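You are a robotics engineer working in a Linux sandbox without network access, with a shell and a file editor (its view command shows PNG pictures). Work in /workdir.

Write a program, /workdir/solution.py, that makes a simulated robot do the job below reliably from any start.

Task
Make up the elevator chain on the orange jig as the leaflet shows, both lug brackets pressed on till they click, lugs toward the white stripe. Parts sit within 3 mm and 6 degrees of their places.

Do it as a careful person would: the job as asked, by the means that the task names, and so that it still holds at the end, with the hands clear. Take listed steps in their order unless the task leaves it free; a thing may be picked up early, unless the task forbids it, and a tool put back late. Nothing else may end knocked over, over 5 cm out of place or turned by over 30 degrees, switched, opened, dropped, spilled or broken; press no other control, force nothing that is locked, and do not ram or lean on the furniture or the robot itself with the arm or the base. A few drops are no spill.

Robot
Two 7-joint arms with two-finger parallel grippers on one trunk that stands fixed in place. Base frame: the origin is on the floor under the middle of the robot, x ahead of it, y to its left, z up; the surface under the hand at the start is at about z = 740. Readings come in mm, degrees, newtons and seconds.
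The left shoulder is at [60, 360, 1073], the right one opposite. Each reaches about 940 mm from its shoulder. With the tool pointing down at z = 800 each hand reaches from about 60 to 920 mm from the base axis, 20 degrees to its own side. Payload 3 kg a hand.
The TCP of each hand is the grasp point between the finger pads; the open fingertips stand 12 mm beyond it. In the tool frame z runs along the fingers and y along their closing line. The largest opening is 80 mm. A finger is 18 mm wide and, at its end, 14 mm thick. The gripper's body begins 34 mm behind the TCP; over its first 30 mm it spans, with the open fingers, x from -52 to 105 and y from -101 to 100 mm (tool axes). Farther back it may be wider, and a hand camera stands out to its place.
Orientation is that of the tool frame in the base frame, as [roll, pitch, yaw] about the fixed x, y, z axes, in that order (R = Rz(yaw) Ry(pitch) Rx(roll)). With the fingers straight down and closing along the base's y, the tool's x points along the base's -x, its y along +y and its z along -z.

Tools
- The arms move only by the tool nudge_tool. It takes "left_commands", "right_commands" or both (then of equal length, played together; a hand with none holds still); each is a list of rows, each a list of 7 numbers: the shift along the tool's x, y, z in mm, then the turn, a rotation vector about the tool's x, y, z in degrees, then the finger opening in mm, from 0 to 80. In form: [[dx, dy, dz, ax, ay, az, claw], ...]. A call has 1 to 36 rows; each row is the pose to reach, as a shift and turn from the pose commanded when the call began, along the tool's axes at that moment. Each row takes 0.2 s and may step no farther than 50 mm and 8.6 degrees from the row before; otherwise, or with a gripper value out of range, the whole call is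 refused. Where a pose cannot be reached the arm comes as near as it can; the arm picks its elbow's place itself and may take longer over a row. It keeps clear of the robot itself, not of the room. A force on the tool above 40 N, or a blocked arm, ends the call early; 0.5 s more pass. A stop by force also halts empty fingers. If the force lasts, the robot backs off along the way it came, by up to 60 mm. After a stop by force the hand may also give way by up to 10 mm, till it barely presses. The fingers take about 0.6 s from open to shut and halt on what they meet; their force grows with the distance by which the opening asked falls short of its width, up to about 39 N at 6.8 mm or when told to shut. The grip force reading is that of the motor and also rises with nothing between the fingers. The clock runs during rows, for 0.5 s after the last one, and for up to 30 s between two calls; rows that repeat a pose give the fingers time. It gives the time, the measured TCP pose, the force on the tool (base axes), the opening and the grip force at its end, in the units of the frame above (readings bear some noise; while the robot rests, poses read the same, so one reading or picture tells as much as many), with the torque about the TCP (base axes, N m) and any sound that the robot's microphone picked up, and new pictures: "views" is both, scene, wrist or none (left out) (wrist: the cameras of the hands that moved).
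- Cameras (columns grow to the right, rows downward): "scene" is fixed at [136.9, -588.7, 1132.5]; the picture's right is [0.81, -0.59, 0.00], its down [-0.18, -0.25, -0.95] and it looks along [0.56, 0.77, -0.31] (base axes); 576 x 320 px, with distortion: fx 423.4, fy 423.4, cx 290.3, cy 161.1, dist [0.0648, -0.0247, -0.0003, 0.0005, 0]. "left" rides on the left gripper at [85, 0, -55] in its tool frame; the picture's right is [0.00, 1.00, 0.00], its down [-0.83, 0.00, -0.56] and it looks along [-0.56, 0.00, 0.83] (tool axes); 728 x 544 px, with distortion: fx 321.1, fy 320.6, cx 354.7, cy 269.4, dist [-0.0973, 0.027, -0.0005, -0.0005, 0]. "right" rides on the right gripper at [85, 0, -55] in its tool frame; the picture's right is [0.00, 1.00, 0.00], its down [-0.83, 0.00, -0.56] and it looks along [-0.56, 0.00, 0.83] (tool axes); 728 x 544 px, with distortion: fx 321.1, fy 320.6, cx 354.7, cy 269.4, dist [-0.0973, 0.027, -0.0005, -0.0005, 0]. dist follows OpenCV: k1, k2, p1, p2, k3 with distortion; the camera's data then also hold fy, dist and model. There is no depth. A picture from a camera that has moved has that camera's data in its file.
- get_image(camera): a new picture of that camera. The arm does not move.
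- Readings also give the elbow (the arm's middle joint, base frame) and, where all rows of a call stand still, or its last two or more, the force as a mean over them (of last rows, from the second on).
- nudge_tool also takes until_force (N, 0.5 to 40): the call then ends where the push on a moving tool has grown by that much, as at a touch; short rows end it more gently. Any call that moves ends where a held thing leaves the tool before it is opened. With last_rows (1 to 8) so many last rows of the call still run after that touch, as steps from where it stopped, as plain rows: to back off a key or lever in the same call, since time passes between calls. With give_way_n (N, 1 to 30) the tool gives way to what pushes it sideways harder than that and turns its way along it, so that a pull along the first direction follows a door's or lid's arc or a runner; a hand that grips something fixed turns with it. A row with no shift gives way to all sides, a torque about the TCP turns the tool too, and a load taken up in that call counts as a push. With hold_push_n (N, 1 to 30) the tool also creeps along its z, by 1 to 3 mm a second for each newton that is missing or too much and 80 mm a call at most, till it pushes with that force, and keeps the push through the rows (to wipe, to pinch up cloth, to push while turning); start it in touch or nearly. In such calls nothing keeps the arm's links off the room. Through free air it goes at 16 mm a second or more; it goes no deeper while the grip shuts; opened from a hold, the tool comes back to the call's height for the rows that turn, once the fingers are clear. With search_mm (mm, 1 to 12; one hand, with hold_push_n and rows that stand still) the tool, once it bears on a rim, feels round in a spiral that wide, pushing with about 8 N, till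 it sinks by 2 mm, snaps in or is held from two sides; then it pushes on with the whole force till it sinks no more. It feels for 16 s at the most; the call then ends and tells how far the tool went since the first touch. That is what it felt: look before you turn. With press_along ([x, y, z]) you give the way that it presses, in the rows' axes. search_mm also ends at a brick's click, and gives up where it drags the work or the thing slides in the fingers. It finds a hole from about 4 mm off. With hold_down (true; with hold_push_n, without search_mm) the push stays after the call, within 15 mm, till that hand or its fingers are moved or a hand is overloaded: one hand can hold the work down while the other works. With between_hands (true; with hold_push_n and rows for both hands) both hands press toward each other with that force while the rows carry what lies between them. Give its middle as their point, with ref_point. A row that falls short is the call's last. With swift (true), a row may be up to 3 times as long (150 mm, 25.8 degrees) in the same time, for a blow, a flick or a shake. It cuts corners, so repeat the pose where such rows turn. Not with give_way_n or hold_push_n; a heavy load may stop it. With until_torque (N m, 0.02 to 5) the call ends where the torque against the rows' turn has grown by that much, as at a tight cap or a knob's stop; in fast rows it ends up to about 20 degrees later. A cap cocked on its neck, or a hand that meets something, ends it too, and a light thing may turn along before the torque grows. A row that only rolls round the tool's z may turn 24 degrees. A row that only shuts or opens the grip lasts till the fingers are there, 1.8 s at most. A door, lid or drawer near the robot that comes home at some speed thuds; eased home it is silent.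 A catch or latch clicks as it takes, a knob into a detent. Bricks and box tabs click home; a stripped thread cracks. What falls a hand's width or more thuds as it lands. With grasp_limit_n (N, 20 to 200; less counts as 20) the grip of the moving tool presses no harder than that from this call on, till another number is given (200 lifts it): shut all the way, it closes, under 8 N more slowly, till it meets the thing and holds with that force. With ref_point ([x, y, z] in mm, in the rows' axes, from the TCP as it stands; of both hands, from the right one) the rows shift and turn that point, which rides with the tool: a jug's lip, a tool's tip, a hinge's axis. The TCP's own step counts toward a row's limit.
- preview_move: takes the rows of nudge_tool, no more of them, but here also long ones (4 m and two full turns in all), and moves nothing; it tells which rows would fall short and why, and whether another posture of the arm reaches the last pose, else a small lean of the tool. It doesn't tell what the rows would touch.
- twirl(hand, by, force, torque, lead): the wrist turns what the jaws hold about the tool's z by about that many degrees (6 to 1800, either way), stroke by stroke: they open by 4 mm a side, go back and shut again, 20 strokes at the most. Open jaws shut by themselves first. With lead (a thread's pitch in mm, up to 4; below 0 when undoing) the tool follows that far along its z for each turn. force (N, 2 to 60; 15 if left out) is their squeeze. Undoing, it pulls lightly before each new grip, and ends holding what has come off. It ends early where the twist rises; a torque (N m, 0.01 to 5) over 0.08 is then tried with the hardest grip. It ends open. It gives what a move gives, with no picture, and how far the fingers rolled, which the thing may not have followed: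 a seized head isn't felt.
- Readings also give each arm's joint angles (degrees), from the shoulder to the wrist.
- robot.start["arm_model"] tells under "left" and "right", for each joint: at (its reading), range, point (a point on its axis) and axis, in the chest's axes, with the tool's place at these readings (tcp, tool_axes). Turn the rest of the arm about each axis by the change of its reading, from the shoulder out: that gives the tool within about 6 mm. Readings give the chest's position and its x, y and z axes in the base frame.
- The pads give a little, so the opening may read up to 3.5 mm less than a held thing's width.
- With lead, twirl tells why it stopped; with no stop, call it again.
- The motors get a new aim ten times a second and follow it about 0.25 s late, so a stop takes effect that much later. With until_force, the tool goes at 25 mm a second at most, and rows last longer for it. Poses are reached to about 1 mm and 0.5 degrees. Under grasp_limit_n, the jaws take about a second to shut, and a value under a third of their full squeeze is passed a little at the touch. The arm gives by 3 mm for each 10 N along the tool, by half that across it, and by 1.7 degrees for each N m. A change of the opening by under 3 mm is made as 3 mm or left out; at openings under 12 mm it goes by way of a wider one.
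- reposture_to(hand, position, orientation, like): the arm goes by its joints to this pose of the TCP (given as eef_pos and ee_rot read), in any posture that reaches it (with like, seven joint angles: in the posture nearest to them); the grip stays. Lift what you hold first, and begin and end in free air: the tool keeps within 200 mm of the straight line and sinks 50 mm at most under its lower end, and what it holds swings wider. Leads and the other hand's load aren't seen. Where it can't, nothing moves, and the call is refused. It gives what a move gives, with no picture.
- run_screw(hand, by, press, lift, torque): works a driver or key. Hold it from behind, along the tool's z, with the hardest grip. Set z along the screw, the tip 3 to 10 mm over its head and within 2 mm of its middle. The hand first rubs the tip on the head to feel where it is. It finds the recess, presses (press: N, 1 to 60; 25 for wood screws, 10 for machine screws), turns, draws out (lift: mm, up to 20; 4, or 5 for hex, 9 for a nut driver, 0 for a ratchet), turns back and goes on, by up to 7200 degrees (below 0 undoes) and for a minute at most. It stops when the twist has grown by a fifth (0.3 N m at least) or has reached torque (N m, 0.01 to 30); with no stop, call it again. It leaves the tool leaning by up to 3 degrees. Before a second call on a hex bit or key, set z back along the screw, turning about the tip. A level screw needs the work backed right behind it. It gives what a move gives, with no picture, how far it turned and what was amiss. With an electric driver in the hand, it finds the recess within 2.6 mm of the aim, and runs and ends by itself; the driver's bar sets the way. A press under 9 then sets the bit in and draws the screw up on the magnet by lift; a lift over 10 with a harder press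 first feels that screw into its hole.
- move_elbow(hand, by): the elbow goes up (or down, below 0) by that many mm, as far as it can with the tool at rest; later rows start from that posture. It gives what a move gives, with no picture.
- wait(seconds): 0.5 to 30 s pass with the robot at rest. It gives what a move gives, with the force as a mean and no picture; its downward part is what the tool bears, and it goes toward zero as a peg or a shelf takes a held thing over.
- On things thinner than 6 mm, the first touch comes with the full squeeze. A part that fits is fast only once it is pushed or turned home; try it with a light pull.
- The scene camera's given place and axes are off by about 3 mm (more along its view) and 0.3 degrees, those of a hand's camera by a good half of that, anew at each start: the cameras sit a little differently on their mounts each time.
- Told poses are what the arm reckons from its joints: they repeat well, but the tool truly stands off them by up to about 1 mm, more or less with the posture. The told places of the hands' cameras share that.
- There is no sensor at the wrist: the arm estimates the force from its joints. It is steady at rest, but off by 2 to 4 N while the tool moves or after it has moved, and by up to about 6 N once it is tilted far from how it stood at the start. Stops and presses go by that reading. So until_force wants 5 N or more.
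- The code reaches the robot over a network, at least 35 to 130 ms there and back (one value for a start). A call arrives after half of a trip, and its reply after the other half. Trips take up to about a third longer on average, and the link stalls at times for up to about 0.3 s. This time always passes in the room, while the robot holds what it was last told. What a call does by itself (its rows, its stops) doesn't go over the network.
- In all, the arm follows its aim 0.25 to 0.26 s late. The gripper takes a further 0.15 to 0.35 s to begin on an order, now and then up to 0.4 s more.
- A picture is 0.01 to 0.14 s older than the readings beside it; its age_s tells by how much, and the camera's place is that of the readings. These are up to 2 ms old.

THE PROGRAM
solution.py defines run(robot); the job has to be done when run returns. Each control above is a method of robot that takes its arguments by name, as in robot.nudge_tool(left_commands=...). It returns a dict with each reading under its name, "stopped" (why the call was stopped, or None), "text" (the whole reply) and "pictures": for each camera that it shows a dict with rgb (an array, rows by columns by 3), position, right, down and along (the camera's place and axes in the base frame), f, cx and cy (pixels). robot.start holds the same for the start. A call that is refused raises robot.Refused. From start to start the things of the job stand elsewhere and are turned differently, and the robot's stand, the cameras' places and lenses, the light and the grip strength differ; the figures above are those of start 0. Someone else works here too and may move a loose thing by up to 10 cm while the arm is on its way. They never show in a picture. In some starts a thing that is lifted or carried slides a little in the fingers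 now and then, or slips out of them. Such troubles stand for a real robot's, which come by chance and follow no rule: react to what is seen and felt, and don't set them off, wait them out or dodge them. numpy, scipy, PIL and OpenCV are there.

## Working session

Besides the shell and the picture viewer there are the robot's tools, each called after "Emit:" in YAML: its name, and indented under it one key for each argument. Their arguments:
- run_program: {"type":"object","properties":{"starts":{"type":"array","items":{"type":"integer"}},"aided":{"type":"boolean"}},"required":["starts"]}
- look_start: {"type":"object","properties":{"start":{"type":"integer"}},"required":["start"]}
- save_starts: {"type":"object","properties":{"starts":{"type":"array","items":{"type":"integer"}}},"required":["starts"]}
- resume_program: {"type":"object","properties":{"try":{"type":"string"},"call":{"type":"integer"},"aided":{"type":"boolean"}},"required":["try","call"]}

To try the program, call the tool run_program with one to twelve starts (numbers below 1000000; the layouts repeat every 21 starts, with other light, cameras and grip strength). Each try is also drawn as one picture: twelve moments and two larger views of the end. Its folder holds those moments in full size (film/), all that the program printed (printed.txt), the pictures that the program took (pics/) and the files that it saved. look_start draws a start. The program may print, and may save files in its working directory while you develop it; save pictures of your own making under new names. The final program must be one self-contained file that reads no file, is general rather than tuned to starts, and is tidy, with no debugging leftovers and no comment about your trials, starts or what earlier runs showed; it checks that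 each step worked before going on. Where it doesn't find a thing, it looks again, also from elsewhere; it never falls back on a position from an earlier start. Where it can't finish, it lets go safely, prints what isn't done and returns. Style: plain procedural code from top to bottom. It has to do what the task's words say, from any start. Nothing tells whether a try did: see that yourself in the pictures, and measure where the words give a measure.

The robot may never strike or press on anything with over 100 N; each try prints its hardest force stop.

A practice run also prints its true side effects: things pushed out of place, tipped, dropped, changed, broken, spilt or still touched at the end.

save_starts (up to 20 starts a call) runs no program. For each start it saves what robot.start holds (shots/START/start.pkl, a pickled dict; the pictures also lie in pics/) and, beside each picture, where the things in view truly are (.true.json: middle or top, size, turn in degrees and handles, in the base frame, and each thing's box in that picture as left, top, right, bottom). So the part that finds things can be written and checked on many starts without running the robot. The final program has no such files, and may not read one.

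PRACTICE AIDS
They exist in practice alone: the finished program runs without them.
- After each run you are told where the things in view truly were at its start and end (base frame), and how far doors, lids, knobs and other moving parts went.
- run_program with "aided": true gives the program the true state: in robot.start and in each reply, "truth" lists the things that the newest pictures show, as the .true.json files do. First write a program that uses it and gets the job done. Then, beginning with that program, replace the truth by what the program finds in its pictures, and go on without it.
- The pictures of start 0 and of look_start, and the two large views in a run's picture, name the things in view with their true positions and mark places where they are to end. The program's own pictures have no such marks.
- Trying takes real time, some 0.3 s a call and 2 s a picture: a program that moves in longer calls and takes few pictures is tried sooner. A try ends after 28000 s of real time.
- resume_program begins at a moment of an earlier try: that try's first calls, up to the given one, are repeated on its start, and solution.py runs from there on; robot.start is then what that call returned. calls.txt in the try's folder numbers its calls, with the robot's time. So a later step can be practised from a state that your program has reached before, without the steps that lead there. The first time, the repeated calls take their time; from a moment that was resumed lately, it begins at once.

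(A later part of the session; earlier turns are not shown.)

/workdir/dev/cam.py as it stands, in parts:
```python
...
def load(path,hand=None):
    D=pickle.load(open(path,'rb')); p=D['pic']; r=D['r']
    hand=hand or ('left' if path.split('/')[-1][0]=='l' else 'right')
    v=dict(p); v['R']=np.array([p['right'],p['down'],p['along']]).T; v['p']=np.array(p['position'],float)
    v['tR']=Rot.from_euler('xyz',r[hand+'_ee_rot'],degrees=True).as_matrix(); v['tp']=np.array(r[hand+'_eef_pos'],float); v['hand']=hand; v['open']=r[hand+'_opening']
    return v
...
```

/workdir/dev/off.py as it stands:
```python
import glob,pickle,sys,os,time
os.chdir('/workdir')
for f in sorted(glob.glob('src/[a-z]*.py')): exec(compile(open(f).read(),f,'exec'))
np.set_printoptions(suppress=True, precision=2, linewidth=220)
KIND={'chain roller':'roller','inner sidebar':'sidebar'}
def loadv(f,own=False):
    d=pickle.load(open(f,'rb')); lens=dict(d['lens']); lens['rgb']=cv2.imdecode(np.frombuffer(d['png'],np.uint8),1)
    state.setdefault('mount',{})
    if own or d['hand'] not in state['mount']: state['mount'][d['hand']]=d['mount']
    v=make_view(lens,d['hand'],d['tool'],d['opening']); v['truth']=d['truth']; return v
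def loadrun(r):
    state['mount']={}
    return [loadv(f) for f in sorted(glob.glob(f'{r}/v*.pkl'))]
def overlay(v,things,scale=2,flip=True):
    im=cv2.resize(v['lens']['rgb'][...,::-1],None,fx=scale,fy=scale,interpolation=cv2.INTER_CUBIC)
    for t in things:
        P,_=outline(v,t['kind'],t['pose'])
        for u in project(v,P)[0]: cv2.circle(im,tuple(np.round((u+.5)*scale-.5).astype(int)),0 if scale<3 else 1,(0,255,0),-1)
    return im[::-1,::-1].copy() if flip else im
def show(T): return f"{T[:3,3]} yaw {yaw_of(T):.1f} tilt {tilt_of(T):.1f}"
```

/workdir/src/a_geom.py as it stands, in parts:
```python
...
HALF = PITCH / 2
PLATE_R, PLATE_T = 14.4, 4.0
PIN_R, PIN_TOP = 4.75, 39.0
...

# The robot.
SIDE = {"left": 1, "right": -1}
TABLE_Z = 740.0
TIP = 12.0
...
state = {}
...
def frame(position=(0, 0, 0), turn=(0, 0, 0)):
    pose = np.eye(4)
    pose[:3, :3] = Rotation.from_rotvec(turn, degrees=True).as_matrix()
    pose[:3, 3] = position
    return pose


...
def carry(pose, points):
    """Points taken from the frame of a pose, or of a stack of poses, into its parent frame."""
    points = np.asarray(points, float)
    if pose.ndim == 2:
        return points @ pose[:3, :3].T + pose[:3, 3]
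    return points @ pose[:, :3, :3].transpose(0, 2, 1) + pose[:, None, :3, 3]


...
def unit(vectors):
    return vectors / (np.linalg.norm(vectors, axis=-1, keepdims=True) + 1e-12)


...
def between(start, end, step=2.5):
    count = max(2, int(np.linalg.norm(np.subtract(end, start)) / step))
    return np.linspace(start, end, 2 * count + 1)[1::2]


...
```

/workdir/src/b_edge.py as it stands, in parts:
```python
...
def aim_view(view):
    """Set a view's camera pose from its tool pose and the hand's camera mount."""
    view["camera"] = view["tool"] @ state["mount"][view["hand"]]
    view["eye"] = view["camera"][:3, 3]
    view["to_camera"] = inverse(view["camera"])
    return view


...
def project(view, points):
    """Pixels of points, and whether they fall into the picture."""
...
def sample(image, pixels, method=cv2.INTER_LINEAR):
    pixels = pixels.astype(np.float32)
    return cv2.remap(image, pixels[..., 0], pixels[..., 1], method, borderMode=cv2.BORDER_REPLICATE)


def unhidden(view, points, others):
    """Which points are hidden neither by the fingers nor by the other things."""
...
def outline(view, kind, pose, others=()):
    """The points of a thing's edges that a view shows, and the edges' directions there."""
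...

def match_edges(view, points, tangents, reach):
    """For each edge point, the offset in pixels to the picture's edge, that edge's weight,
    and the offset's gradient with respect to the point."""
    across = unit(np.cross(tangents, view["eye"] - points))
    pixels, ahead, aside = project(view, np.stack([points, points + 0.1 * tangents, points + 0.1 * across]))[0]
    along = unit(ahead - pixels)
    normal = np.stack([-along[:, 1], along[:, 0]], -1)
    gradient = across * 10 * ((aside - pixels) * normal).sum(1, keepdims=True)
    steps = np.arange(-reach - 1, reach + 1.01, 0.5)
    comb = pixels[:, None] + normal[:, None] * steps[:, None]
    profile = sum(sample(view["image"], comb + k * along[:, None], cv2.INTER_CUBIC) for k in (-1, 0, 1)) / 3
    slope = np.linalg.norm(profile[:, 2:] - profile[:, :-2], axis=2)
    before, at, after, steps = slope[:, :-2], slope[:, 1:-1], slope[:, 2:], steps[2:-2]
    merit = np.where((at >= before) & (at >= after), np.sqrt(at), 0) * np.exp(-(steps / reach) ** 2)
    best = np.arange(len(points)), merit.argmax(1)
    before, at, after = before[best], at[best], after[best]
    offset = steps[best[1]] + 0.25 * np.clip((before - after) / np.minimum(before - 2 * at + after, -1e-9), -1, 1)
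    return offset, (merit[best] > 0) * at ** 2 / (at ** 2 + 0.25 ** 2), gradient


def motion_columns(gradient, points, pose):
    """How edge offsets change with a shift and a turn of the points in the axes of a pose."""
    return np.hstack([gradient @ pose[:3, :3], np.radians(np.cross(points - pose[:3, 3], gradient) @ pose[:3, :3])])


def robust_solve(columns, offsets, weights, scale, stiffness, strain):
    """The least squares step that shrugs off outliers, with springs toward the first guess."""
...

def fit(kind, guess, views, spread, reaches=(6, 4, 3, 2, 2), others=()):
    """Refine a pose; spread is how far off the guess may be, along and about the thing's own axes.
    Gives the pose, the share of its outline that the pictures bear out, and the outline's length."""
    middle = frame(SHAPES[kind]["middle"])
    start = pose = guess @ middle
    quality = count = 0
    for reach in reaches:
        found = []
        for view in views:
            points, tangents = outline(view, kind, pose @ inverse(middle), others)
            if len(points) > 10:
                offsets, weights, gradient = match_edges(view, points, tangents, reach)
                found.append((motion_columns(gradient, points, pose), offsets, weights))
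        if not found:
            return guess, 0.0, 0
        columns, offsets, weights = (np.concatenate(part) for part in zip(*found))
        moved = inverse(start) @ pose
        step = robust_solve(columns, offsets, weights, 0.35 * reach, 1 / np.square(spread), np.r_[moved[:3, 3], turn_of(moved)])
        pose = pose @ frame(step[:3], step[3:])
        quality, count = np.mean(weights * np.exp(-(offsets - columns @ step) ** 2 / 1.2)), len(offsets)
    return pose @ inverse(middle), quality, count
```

View /workdir/start0/pics/000_scene.png

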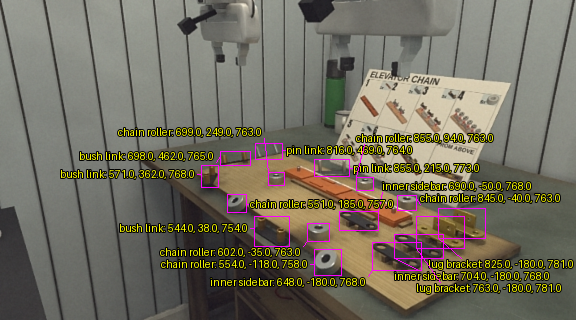

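```bash
cd /workdir; cat tab.py; python3 tab.py | head -150; ls runs/007_start0 runs/007_start0/* | head -60
```

```text
import json,pickle,sys
for s in range(20):
    T={}
    for c in ['scene','left','right']:
        for t in json.load(open(f'shots/{s}/pics/000_{c}.true.json'))['things']:
            T[(t['name'],tuple(t['centre']))]=t
    d=pickle.load(open(f'shots/{s}/start.pkl','rb'))
    print('START',s,d['left_eef_pos'],d['right_eef_pos'],len(T))
    for n in sorted(set(k[0] for k in T)):
        print('  ',n,'; '.join(f"{t['centre'][0]:.0f},{t['centre'][1]:.0f},{t['centre'][2]:.0f} y{t['yaw']:.0f}"+(f" T{t['tilt']}" if t['tilt'] else '') for k,t in T.items() if k[0]==n))
START 0 [591.4, 263.1, 1061.6] [547.1, -197.1, 1084.1] 16
   bush link 571,362,768 y-128; 698,462,765 y-49 T17; 544,38,754 y93
   chain roller 855,94,763 y143; 551,185,757 y102 T29; 699,249,763 y-61; 845,-40,763 y95; 554,-118,758 y103 T33; 602,-35,763 y119
   inner sidebar 704,-180,768 y-90; 648,-180,768 y-90; 690,-50,768 y-90
   lug bracket 825,-180,781 y-90; 763,-180,781 y-90
   pin link 816,469,764 y0 T34; 855,215,773 y-41
START 1 [602.8, 174.6, 1003.1] [579.8, -305.3, 997.3] 16
   bush link 883,31,765 y-115 T27; 706,299,768 y5; 568,42,768 y-93
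   chain roller 858,238,763 y139; 545,-143,756 y115 T23; 634,69,763 y-105; 849,-113,763 y-32; 620,-165,763 y-90; 569,-247,763 y-177
   inner sidebar 704,-330,768 y-90; 648,-330,768 y-90; 690,-200,768 y-90
   lug bracket 825,-330,781 y-90; 763,-330,781 y-90
   pin link 576,269,773 y43; 763,210,773 y-90
START 2 [597.8, 304.3, 1095.6] [494.1, -203.7, 1057.2] 16
   bush link 704,310,768 y-90; 622,392,768 y-13; 847,285,768 y-179
   chain roller 588,230,763 y178; 595,293,763 y88; 844,211,763 y-38; 840,111,763 y10; 566,-253,763 y-99; 553,150,758 y72 T32
   inner sidebar 704,-230,768 y-90; 648,-230,768 y-90; 690,-100,768 y-90
   lug bracket 825,-230,781 y-90; 763,-230,781 y-90
   pin link 860,385,773 y42; 763,310,773 y-90
START 3 [535.8, 172.8, 1062.6] [534.1, -290.5, 1023.5] 16
   bush link 874,376,768 y165; 718,415,760 y180 T37; 659,149,768 y7
   chain roller 620,215,763 y-90; 554,161,758 y130 T34; 554,294,758 y-114 T33; 620,5,763 y-90; 555,-111,758 y18 T36; 842,40,763 y77
   inner sidebar 704,-230,768 y-90; 648,-230,768 y-90; 690,-100,768 y-90
   lug bracket 825,-230,781 y-90; 763,-230,781 y-90
   pin link 890,206,769 y-62 T22; 763,310,773 y-90
START 4 [594.0, 323.0, 1029.1] [507.2, -219.6, 1048.3] 16
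   bush link 698,461,764 y153 T23; 550,314,760 y90 T38; 863,77,768 y-155
   chain roller 683,222,763 y-38; 553,161,758 y-102 T31; 548,44,756 y162 T25; 856,274,763 y90; 627,-72,763 y129; 593,-147,763 y169
   inner sidebar 704,-180,768 y-90; 648,-180,768 y-90; 690,-50,768 y-90
   lug bracket 825,-180,781 y-90; 763,-180,781 y-90
   pin link 825,360,773 y-90; 900,410,767 y122 T15
START 5 [464.1, 241.2, 1008.0] [494.9, -181.6, 1098.6] 16
   bush link 611,313,768 y14; 868,182,768 y-31; 869,265,768 y-23
   chain roller 544,231,749 y126; 556,21,759 y-79 T39; 546,100,749 y-45; 865,75,763 y170; 620,35,763 y-90; 592,-97,763 y-59
   inner sidebar 704,-130,768 y-90; 648,-130,768 y-90; 690,0,768 y-90
   lug bracket 825,-130,781 y-90; 763,-130,781 y-90
   pin link 838,455,773 y120; 763,410,773 y-90
START 6 [467.3, 260.1, 1021.5] [653.8, -136.9, 1098.3] 16
   bush link 704,410,768 y-90; 652,410,768 y-90; 642,279,768 y-118
   chain roller 579,401,763 y11; 834,494,763 y-141; 555,312,758 y102 T37; 549,137,757 y-112 T26; 566,-93,763 y-113; 595,-204,763 y-163
   inner sidebar 704,-130,768 y-90; 648,-130,768 y-90; 690,0,768 y-90
   lug bracket 825,-130,781 y-90; 763,-130,781 y-90
   pin link 874,202,773 y-136; 898,362,759 y98
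START 7 [498.2, 231.6, 1068.9] [479.3, -270.4, 1049.1] 16
   bush link 735,397,768 y28; 544,198,754 y87; 855,84,768 y-74
   chain roller 642,180,763 y-47; 860,-7,763 y-45; 553,-103,758 y-60 T32; 547,29,756 y-127 T24; 588,-204,763 y28; 620,-135,763 y-90
   inner sidebar 704,-230,768 y-90; 648,-230,768 y-90; 690,-100,768 y-90
   lug bracket 825,-230,781 y-90; 763,-230,781 y-90
   pin link 857,269,773 y-133; 572,360,773 y-50
START 8 [604.3, 315.1, 997.5] [625.3, -229.6, 999.5] 16
   bush link 727,348,768 y-146; 652,260,768 y-90; 550,291,760 y90 T37
   chain roller 556,18,759 y-78 T39; 542,95,749 y-53; 557,-174,759 y-18 T42; 865,44,763 y-84; 840,-135,763 y-49; 549,-264,757 y-140 T26
   inner sidebar 704,-280,768 y-90; 648,-280,768 y-90; 690,-150,768 y-90
   lug bracket 825,-280,781 y-90; 763,-280,781 y-90
   pin link 864,324,773 y15; 862,137,773 y6
START 9 [576.3, 221.6, 1033.3] [488.5, -268.7, 1026.6] 16
   bush link 854,50,768 y-111; 667,295,768 y-158; 690,80,768 y-90
   chain roller 620,91,763 y4; 578,259,763 y166; 542,-207,749 y7; 582,-276,763 y-165; 549,-49,757 y104 T26; 553,63,758 y-123 T32
   inner sidebar 704,-330,768 y-90; 648,-330,768 y-90; 690,-200,768 y-90
   lug bracket 825,-330,781 y-90; 763,-330,781 y-90
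   pin link 816,244,773 y-91; 894,182,768 y56 T17
START 10 [548.2, 190.4, 1073.3] [536.0, -225.3, 1070.1] 16
   bush link 870,221,768 y178; 835,356,766 y132 T20; 861,-2,768 y99
   chain roller 587,151,763 y72; 555,-155,759 y76 T38; 549,-78,757 y173 T26; 703,153,763 y-177; 550,-13,757 y-23 T28; 806,-381,758 y111 T35
   inner sidebar 704,-280,768 y-90; 648,-280,768 y-90; 690,-150,768 y-90
   lug bracket 825,-280,781 y-90; 763,-280,781 y-90
   pin link 698,366,768 y-159 T23; 895,122,759 y-98
START 11 [555.8, 306.1, 1081.8] [530.0, -144.2, 1100.4] 16
   bush link 813,512,764 y154 T23; 890,296,764 y-52 T18; 690,280,768 y-90
   chain roller 588,378,763 y169; 621,29,763 y179; 544,285,749 y50; 885,120,758 y9 T35; 557,105,760 y110 T42; 839,-218,763 y69
   inner sidebar 704,-130,768 y-90; 648,-130,768 y-90; 690,0,768 y-90
   lug bracket 825,-130,781 y-90; 763,-130,781 y-90
   pin link 825,410,773 y-90; 763,410,773 y-90
START 12 [664.2, 192.2, 1050.7] [503.5, -202.5, 1005.0] 16
   bush link 640,387,768 y-1; 544,229,754 y-92; 546,26,754 y92
   chain roller 573,326,763 y164; 686,193,763 y149; 857,-37,763 y64; 546,-97,756 y2 T23; 556,-160,759 y17 T40; 755,-332,758 y28 T31
   inner sidebar 704,-230,768 y-90; 648,-230,768 y-90; 690,-100,768 y-90
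   lug bracket 825,-230,781 y-90; 763,-230,781 y-90
   pin link 852,276,773 y-127; 891,105,768 y113 T22
START 13 [639.8, 266.7, 1025.6] [630.1, -278.6, 1034.2] 16
   bush link 704,310,768 y-90; 637,414,760 y0 T39; 690,180,768 y-90
   chain roller 620,215,763 y-90; 547,290,756 y62 T24; 550,152,757 y-130 T28; 863,-14,763 y166; 545,19,756 y2 T23; 594,-270,763 y-69
   inner sidebar 704,-230,768 y-90; 648,-230,768 y-90; 690,-100,768 y-90
   lug bracket 825,-230,781 y-90; 763,-230,781 y-90
   pin link 854,266,773 y-138; 844,373,773 y3
START 14 [519.3, 195.1, 1009.0] [639.8, -259.1, 1047.7] 16
   bush link 712,356,766 y-82 T17; 594,319,768 y96; 545,-13,762 y110 T19
   chain roller 647,139,763 y-103; 849,183,763 y98; 862,-27,763 y-157; 578,-192,763 y-8; 620,-115,763 y-90; 838,-156,763 y-120
   inner sidebar 704,-280,768 y-90; 648,-280,768 y-90; 690,-150,768 y-90
   lug bracket 825,-280,781 y-90; 763,-280,781 y-90
   pin link 855,305,773 y6; 578,188,773 y109
START 15 [404.7, 332.2, 1080.6] [632.0, -117.7, 1033.3] 16
   bush link 582,386,768 y59; 828,254,768 y90; 657,492,768 y-12
   chain roller 895,235,749 y-110; 592,264,763 y-123; 850,400,763 y-78; 886,107,758 y-16 T33; 544,186,749 y174; 572,-60,763 y-60
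   inner sidebar 704,-130,768 y-90; 648,-130,768 y-90; 690,0,768 y-90
   lug bracket 825,-130,781 y-90; 763,-130,781 y-90
   pin link 846,486,773 y99; 763,410,773 y-90
START 16 [596.7, 133.5, 1018.9] [519.3, -328.2, 1089.0] 16
   bush link 704,210,768 y-90; 715,313,763 y-154 T21; 859,-75,768 y-109
   chain roller 542,128,749 y-173; 620,45,763 y-90; 545,-1,749 y70; 636,110,763 y108; 557,-287,759 y-124 T43; 555,-76,758 y-98 T34
   inner sidebar 704,-330,768 y-90; 648,-330,768 y-90; 690,-200,768 y-90
   lug bracket 825,-330,781 y-90; 763,-330,781 y-90
   pin link 576,233,773 y-50; 871,297,773 y92
START 17 [463.3, 261.2, 1012.2] [545.8, -183.9, 1034.4] 16
   bush link 546,230,754 y-90; 592,372,768 y-90; 856,33,768 y-48
   chain roller 615,204,763 y-11; 620,145,763 y-90; 555,25,758 y52 T36; 597,-225,763 y176; 545,108,756 y64 T23; 638,-99,763 y2
   inner sidebar 704,-230,768 y-90; 648,-230,768 y-90; 690,-100,768 y-90
   lug bracket 825,-230,781 y-90; 763,-230,781 y-90
   pin link 850,369,773 y106; 872,170,773 y-19
START 18 [668.1, 125.7, 1022.1] [553.2, -378.0, 1085.3] 16
   bush link 704,210,768 y-90; 682,314,762 y166 T25; 690,80,768 y-90
   chain roller 858,-40,763 y113; 846,-162,763 y-10; 626,-187,763 y-162; 556,-335,759 y-92 T38; 545,-227,749 y6; 691,-417,763 y11
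   inner sidebar 704,-330,768 y-90; 648,-330,768 y-90; 690,-200,768 y-90
   lug bracket 825,-330,781 y-90; 763,-330,781 y-90
   pin link 855,231,773 y44; 870,66,773 y-155
START 19 [533.3, 207.0, 1059.6] [630.6, -295.8, 993.2] 16
   bush link 704,310,768 y-90; 652,310,768 y-90; 673,162,768 y-3
   chain roller 552,-78,757 y-159 T29; 844,169,763 y96; 545,98,749 y-29; 837,-97,763 y3; 632,-129,763 y-18; 552,-164,757 y-121 T30
   inner sidebar 704,-230,768 y-90; 648,-230,768 y-90; 690,-100,768 y-90
   lug bracket 825,-230,781 y-90; 763,-230,781 y-90
   pin link 831,335,773 y101; 557,293,772 y-139 T20
runs/007_start0/cal.pk
runs/007_start0/calls.txt
runs/007_start0/film.png
runs/007_start0/printed.txt
runs/007_start0/solution.py
runs/007_start0/truth.pkl
runs/007_start0/v000.pkl
runs/007_start0/v001.pkl
runs/007_start0/v002.pkl
runs/007_start0/v003.pkl
runs/007_start0/v004.pkl
runs/007_start0/v005.pkl
runs/007_start0/v006.pkl
runs/007_start0/v007.pkl
runs/007_start0/v008.pkl
runs/007_start0/v009.pkl
runs/007_start0/v010.pkl
runs/007_start0/v011.pkl
runs/007_start0/v012.pkl
runs/007_start0/v013.pkl
runs/007_start0/v014.pkl
runs/007_start0/v015.pkl
runs/007_start0/v016.pkl

runs/007_start0:
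cal.pk
calls.txt
film
film.png
pics
printed.txt
solution.py
truth.pkl
v000.pkl
v001.pkl
v002.pkl
v003.pkl
v004.pkl
v005.pkl
v006.pkl
v007.pkl
v008.pkl
v009.pkl
v010.pkl
v011.pkl
v012.pkl
v013.pkl
v014.pkl
v015.pkl
v016.pkl

runs/007_start0/film:
00_0s.png
01_7s.png
02_13s.png
03_18s.png
04_23s.png
05_30s.png
06_42s.png
07_47s.png
```

```bash
cd /workdir; python3 - <<'E'
import re
s=open('src/a_geom.py').read()
a=s.index('PLATE_R, PLATE_T ='); b=s.index('# The robot.')
s=s[:a]+'''PLATE_R, PLATE_T = 14.55, 4.0
PIN_R, PIN_TOP = 4.6, 37.8
BUSH_R, BUSH_BORE, BUSH_TOP = 7.45, 4.9, 26.7
ROLLER_R, ROLLER_BORE, ROLLER_TOP = 19.6, 8.0, 18.0
LUG_HALF, LUG_Y, LUG_TOP = 21.8, 12.55, 29.5
JIG_HALF, JIG_SIDE, JIG_FLOOR, JIG_TOP, PEG_TOP = 185.0, 28.2, 12.0, 15.8, 26.7
POCKET_HALF, RAIL_HALF, RAIL_Y, RAIL_TOP, STRIPE_Y, STRIPE_TOP = 47.0, 21.8, 19.45, 15.2, 23.15, 16.3
BAR_BORE, LUG_BORE, PLATE_B, PIN_B, ROLLER_B, ROLLER_BB, BUSH_B = 8.15, 5.1, 1.35, 0.0, 0.0, 0.0, 0.0

'''+s[b:]
open('src/a_geom.py','w').write(s)
E
cat > dev/t_sheet.py <<'E'
exec(open('/workdir/dev/off.py').read())
ims=[]
for r,i in [(0,0),(15,2),(8,1),(12,3),(10,1),(11,11)]:
    v=loadv(f'runs/007_start{r}/v{i:03d}.pkl'); ims.append(v['lens']['rgb'][::-1,::-1,::-1])
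cv2.imwrite('pics/sheet.png',np.vstack([np.hstack(ims[i:i+2]) for i in (0,2,4)]))
E
python3 dev/t_sheet.py
```

```text
(no output)
```

View /workdir/pics/sheet.png

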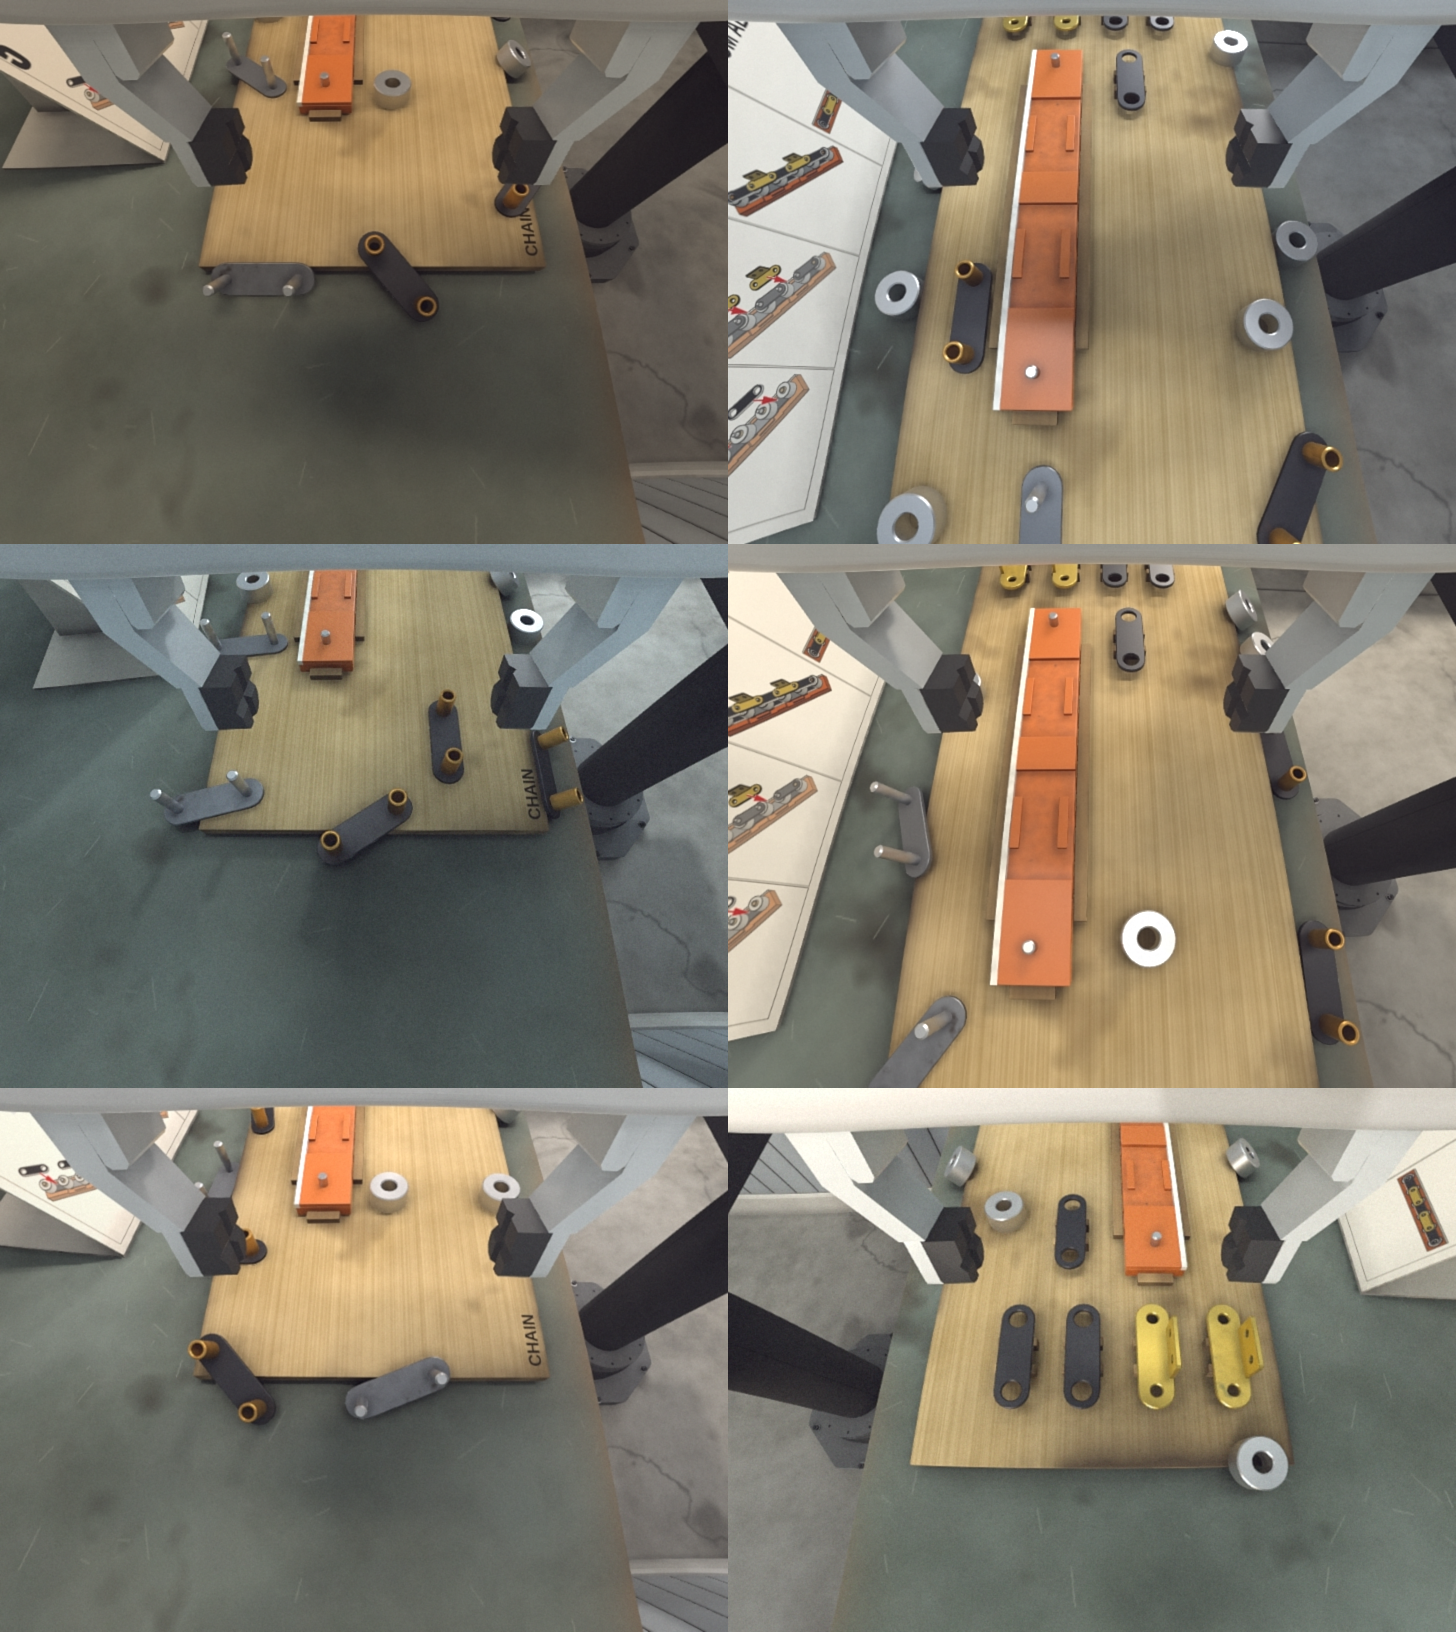

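```bash
cd /workdir; python3 - <<'E'
s=open('src/b_edge.py').read()
s=s.replace('''def match_edges(view, points, tangents, reach):
    """For each edge point, the offset in pixels to the picture's edge, that edge's weight,
    and the offset's gradient with respect to the point."""''','''def match_edges(view, points, tangents, reach, slide=0):
    """For each edge point, the offset in pixels to the picture's edge, that edge's weight, and the
    offset's gradient with respect to the point. The outline may first slide as a whole to its best fit."""''')
s=s.replace('''np.arange(-reach - 1, reach + 1.01, 0.5)''','''np.arange(-reach - slide - 1, reach + slide + 1.01, 0.5)''')
s=s.replace('''    merit = np.where((at >= before) & (at >= after), np.sqrt(at), 0) * np.exp(-(steps / reach) ** 2)
''','''    shifts = np.mgrid[-slide:slide + 1, -slide:slide + 1].reshape(2, -1)
    expected = normal @ shifts[:, np.hypot(*shifts) <= slide]
    support = np.sqrt(np.take_along_axis(at, np.round(2 * (expected - steps[0])).astype(int), 1))
    expected = expected[:, [support.sum(0).argmax()]]
    merit = np.where((at >= before) & (at >= after), np.sqrt(at), 0) * np.exp(-((steps - expected) / reach) ** 2)
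''')
s=s.replace('''def fit(kind, guess, views, spread, reaches=(6, 4, 3, 2, 2), others=()):''','''def fit(kind, guess, views, spread, others=(), slide=0, reaches=(5, 4, 3, 2, 2)):''')
s=s.replace('''match_edges(view, points, tangents, reach)
                found.append((motion''','''match_edges(view, points, tangents, reach, 0 if count else slide)
                found.append((motion''')
open('src/b_edge.py','w').write(s)
E
cat > src/c0_calib.py <<'E'
# ---------------------------------------------------------------- the jig and the camera mounts

def ground_grid(step, z):
    return np.stack(np.meshgrid(np.arange(*AREA[0], step), np.arange(*AREA[1], step), [z], indexing="ij"), -1)[:, :, 0]


def mosaic(views, grid):
    """The logarithms of the colours that the views show at the points of a grid."""
    total, seen = np.zeros(grid.shape), np.full(grid.shape, 1e-9)
    for view in views:
        pixels, inside = project(view, grid)
        inside &= unhidden(view, grid.reshape(-1, 3), ()).reshape(inside.shape)
        weight = (inside * unit(view["eye"] - grid)[..., 2] ** 8)[..., None]
        total += weight * np.log(sample(view["lens"]["rgb"], pixels) + 8.0)
        seen += weight
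    return total / seen


def spot_jig(views):
    """The jig's rough pose from the reddest patch in the pictures, its y toward the white stripe."""
    grid = ground_grid(2.0, BOARD_Z + JIG_TOP)
    colours = mosaic(views, grid)
    redness = ndimage.median_filter(colours[..., 0] - colours[..., 1], 3)
    labels, count = ndimage.label(ndimage.binary_opening(redness > np.mean(np.percentile(redness, [90, 99])), iterations=2))
    if not count:
        return None
    points = grid[labels == np.bincount(labels[labels > 0]).argmax()][:, :2]
    centre, size, yaw = cv2.minAreaRect(points.astype(np.float32))
    if abs(max(size) - 2 * JIG_HALF) > 30 or min(size) > 2 * JIG_SIDE + 15:
        return None
    poses = [frame([*centre, BOARD_Z], (yaw + 90 * (size[0] < size[1]) + flip) * Z) for flip in (0, 180)]
    stripe = between([-150, JIG_SIDE, 0], [150, JIG_SIDE, 0])
    cells = [np.round((carry(pose, stripe)[:, :2] - grid[0, 0, :2]) / 2).astype(int).T for pose in poses]
    return poses[np.argmax([np.mean(colours[..., 2][tuple(cell)]) for cell in cells])] @ frame(2.5 * Y)


def calibrate(views, jig):
    """Fit the jig's pose and both camera mounts to pictures of the jig. Gives the pose and the fit's quality."""
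    hands = list(SIDE)
    stiffness = 1 / np.square(np.r_[10, 10, 0.1, 0.02, 0.02, 2, [3, 3, 3, 0.3, 0.3, 0.3] * 2, [0.2, 0.2, 0.2, 0.03, 0.03, 0.03] * len(views)])
    total = np.zeros(len(stiffness))
    for reach, slide in ((4, 16), (3, 6), (3, 0), (2, 0), (2, 0)):
        found = []
        for number, view in enumerate(views):
            points, tangents = outline(aim_view(view), "jig", jig)
            if len(points) > 150:
                offsets, weights, gradient = match_edges(view, points, tangents, reach, slide)
                columns = np.zeros((len(points), len(total)))
                columns[:, :6] = motion_columns(gradient, points, jig)
                for first in (6 + 6 * hands.index(view["hand"]), 18 + 6 * number):
                    columns[:, first:first + 6] = -motion_columns(gradient, points, view["camera"])
                found.append((columns, offsets, weights))
        columns, offsets, weights = (np.concatenate(part) for part in zip(*found))
        step = robust_solve(columns, offsets, weights, 0.35 * reach, stiffness, total)
        total[:18] += step[:18]
        jig = jig @ frame(step[:3], step[3:6])
        for hand, change in zip(hands, step[6:18].reshape(2, 6)):
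            state["mount"][hand] = state["mount"][hand] @ frame(change[:3], change[3:])
    for view in views:
        aim_view(view)
    return jig, np.mean(weights * np.exp(-(offsets - columns @ step) ** 2 / 1.2))


E
sed -i 's/^TABLE_Z = 740.0/TABLE_Z, BOARD_Z = 740.0, 754.0\nAREA = ((440.0, 1080.0), (-640.0, 720.0))/' src/a_geom.py
cat > dev/t_cal.py <<'E'
exec(open('/workdir/dev/off.py').read())
for r in sorted(glob.glob('runs/007_*')):
    V=loadrun(r); far=[v for v in V if v['tool'][2,3]>900]; m0=dict(state['mount'])
    t=time.time(); j=spot_jig(far); print(r,show(j),end=' | ')
    j,q=calibrate(V,j)
    print(show(j),f'{q:.2f}',*[(state['mount'][h][:3,3]-m0[h][:3,3]) for h in SIDE],f'{time.time()-t:.1f}s')
    pickle.dump((j,state['mount']),open(r+'/cal.pk','wb'))
E
python3 dev/t_cal.py
```

```text
runs/007_start0 [768.76  90.01 754.  ] yaw -89.7 tilt 0.0 | [770.21  89.72 754.  ] yaw -90.0 tilt 0.0 0.84 [-1.54  0.04  1.34] [-2.8   1.    2.42] 3.4s
runs/007_start1 [771.27 -62.   754.  ] yaw -89.6 tilt 0.0 | [770.18 -60.39 754.  ] yaw -90.0 tilt 0.0 0.85 [ 0.31 -2.43  0.6 ] [-4.27  1.92  0.43] 2.3s
runs/007_start10 [771.33  -8.99 754.  ] yaw -89.5 tilt 0.0 | [770.26 -10.39 754.04] yaw -90.0 tilt 0.0 0.84 [-3.86 -2.    1.67] [-0.05  1.69  3.92] 2.4s
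runs/007_start11 [767.64 138.01 754.  ] yaw -89.7 tilt 0.0 | [770.52 139.22 754.06] yaw -89.9 tilt 0.0 0.84 [-0.13  0.43 -2.58] [-1.38 -0.17 -0.6 ] 2.4s
runs/007_start12 [768.5  41.  754. ] yaw -90.0 tilt 0.0 | [770.28  39.89 754.04] yaw -90.1 tilt 0.0 0.83 [-2.71  1.92  1.42] [1.97 0.63 0.01] 2.4s
runs/007_start15 [768.5 140.  754. ] yaw -90.0 tilt 0.0 | [770.2  140.1  754.01] yaw -90.1 tilt 0.0 0.85 [-2.6   2.19  2.36] [-0.15  0.3  -2.35] 2.4s
runs/007_start18 [770.5 -60.  754. ] yaw -90.0 tilt 0.0 | [770.24 -59.77 754.04] yaw -90.0 tilt 0.0 0.84 [-1.24 -1.27 -1.45] [-2.02  1.5  -0.82] 2.5s
runs/007_start3 [768.52  38.04 754.  ] yaw -89.0 tilt 0.0 | [769.83  39.9  754.01] yaw -89.9 tilt 0.0 0.83 [-0.63 -0.08  0.15] [-2.63  1.88  0.38] 2.5s
runs/007_start4 [770.5  90.  754. ] yaw -90.0 tilt 0.0 | [769.89  89.6  753.97] yaw -90.0 tilt 0.0 0.86 [-1.69 -0.37 -0.2 ] [ 0.93  1.42 -2.36] 2.6s
runs/007_start6 [768.5 140.  754. ] yaw -90.0 tilt 0.0 | [770.28 139.2  753.96] yaw -90.0 tilt 0.0 0.83 [0.04 1.58 0.71] [ 1.22 -0.73 -3.58] 3.0s
runs/007_start8 [767.76 -13.99 754.  ] yaw -89.6 tilt 0.0 | [769.84 -10.45 753.98] yaw -90.0 tilt 0.0 0.81 [ 3.52  1.24 -1.07] [-2.47 -0.35 -2.51] 2.6s
runs/007_start9 [769.5 -61.  754. ] yaw -90.0 tilt 0.0 | [770.04 -59.86 753.98] yaw -90.0 tilt 0.0 0.81 [ 0.11 -0.64  0.21] [ 1.19  0.75 -2.95] 2.4s
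```

```bash
cd /workdir; cat >> dev/off.py <<'E'
def loadcal(r):
    V=loadrun(r); j,state['mount']=pickle.load(open(r+'/cal.pk','rb'))
    for v in V: aim_view(v)
    return V,j
def toimg(c): return np.clip(np.exp(c)-8,0,255).astype(np.uint8)[::-1,::-1,::-1]
E
cat > dev/t_mos.py <<'E'
exec(open('/workdir/dev/off.py').read())
ims=[]
for r in sorted(glob.glob('runs/007_*')):
    V,j=loadcal(r); far=[v for v in V if v['tool'][2,3]>900]
    c=mosaic(far,ground_grid(2.0,740)); ims.append(toimg(c))
    g=ground_grid(1.0,754); c=mosaic(far,g); w=c[...,0]-c[...,2]
    y0=j[1,3]; iy=(abs(g[0,:,1]-y0)<330); ix=abs(g[:,0,0]-720)<140
    px=np.median(w[:,iy],1); py=np.median(w[ix],0); dx=np.gradient(px); dy=np.gradient(py)
    X_=g[:,0,0]; Y_=g[0,:,1]
    f=lambda d,A,a,b,s: A[(A>a)&(A<b)][(s*d[(A>a)&(A<b)]).argmax()]
    print(r,f(dx,X_,540,600,1),f(dx,X_,850,900,-1),f(dy,Y_-y0,-400,-330,1),f(dy,Y_-y0,330,400,-1))
cv2.imwrite('pics/sheet.png',np.vstack([np.hstack(ims[i:i+3]) for i in (0,3,6,9)]))
E
python3 dev/t_mos.py
```

```text
runs/007_start0 565.0 875.0 -359.7219897536669 361.2780102463331
runs/007_start1 565.0 875.0 -362.6137819796039 361.3862180203961
runs/007_start10 565.0 875.0 -360.61088334611793 361.38911665388207
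runs/007_start11 566.0 876.0 -361.2187246881681 360.7812753118319
runs/007_start12 565.0 875.0 -361.8884358684684 361.1115641315316
runs/007_start15 565.0 875.0 -361.0955409718541 360.9044590281459
runs/007_start18 565.0 875.0 -361.23441670408323 361.76558329591677
runs/007_start3 565.0 875.0 -361.90294316378555 361.09705683621445
runs/007_start4 565.0 875.0 -360.59504864160965 361.40495135839035
runs/007_start6 565.0 875.0 -360.19666923181177 360.80333076818823
runs/007_start8 565.0 875.0 -360.5469232684351 360.4530767315649
runs/007_start9 564.0 875.0 -362.1373193976146 361.8626806023854
```

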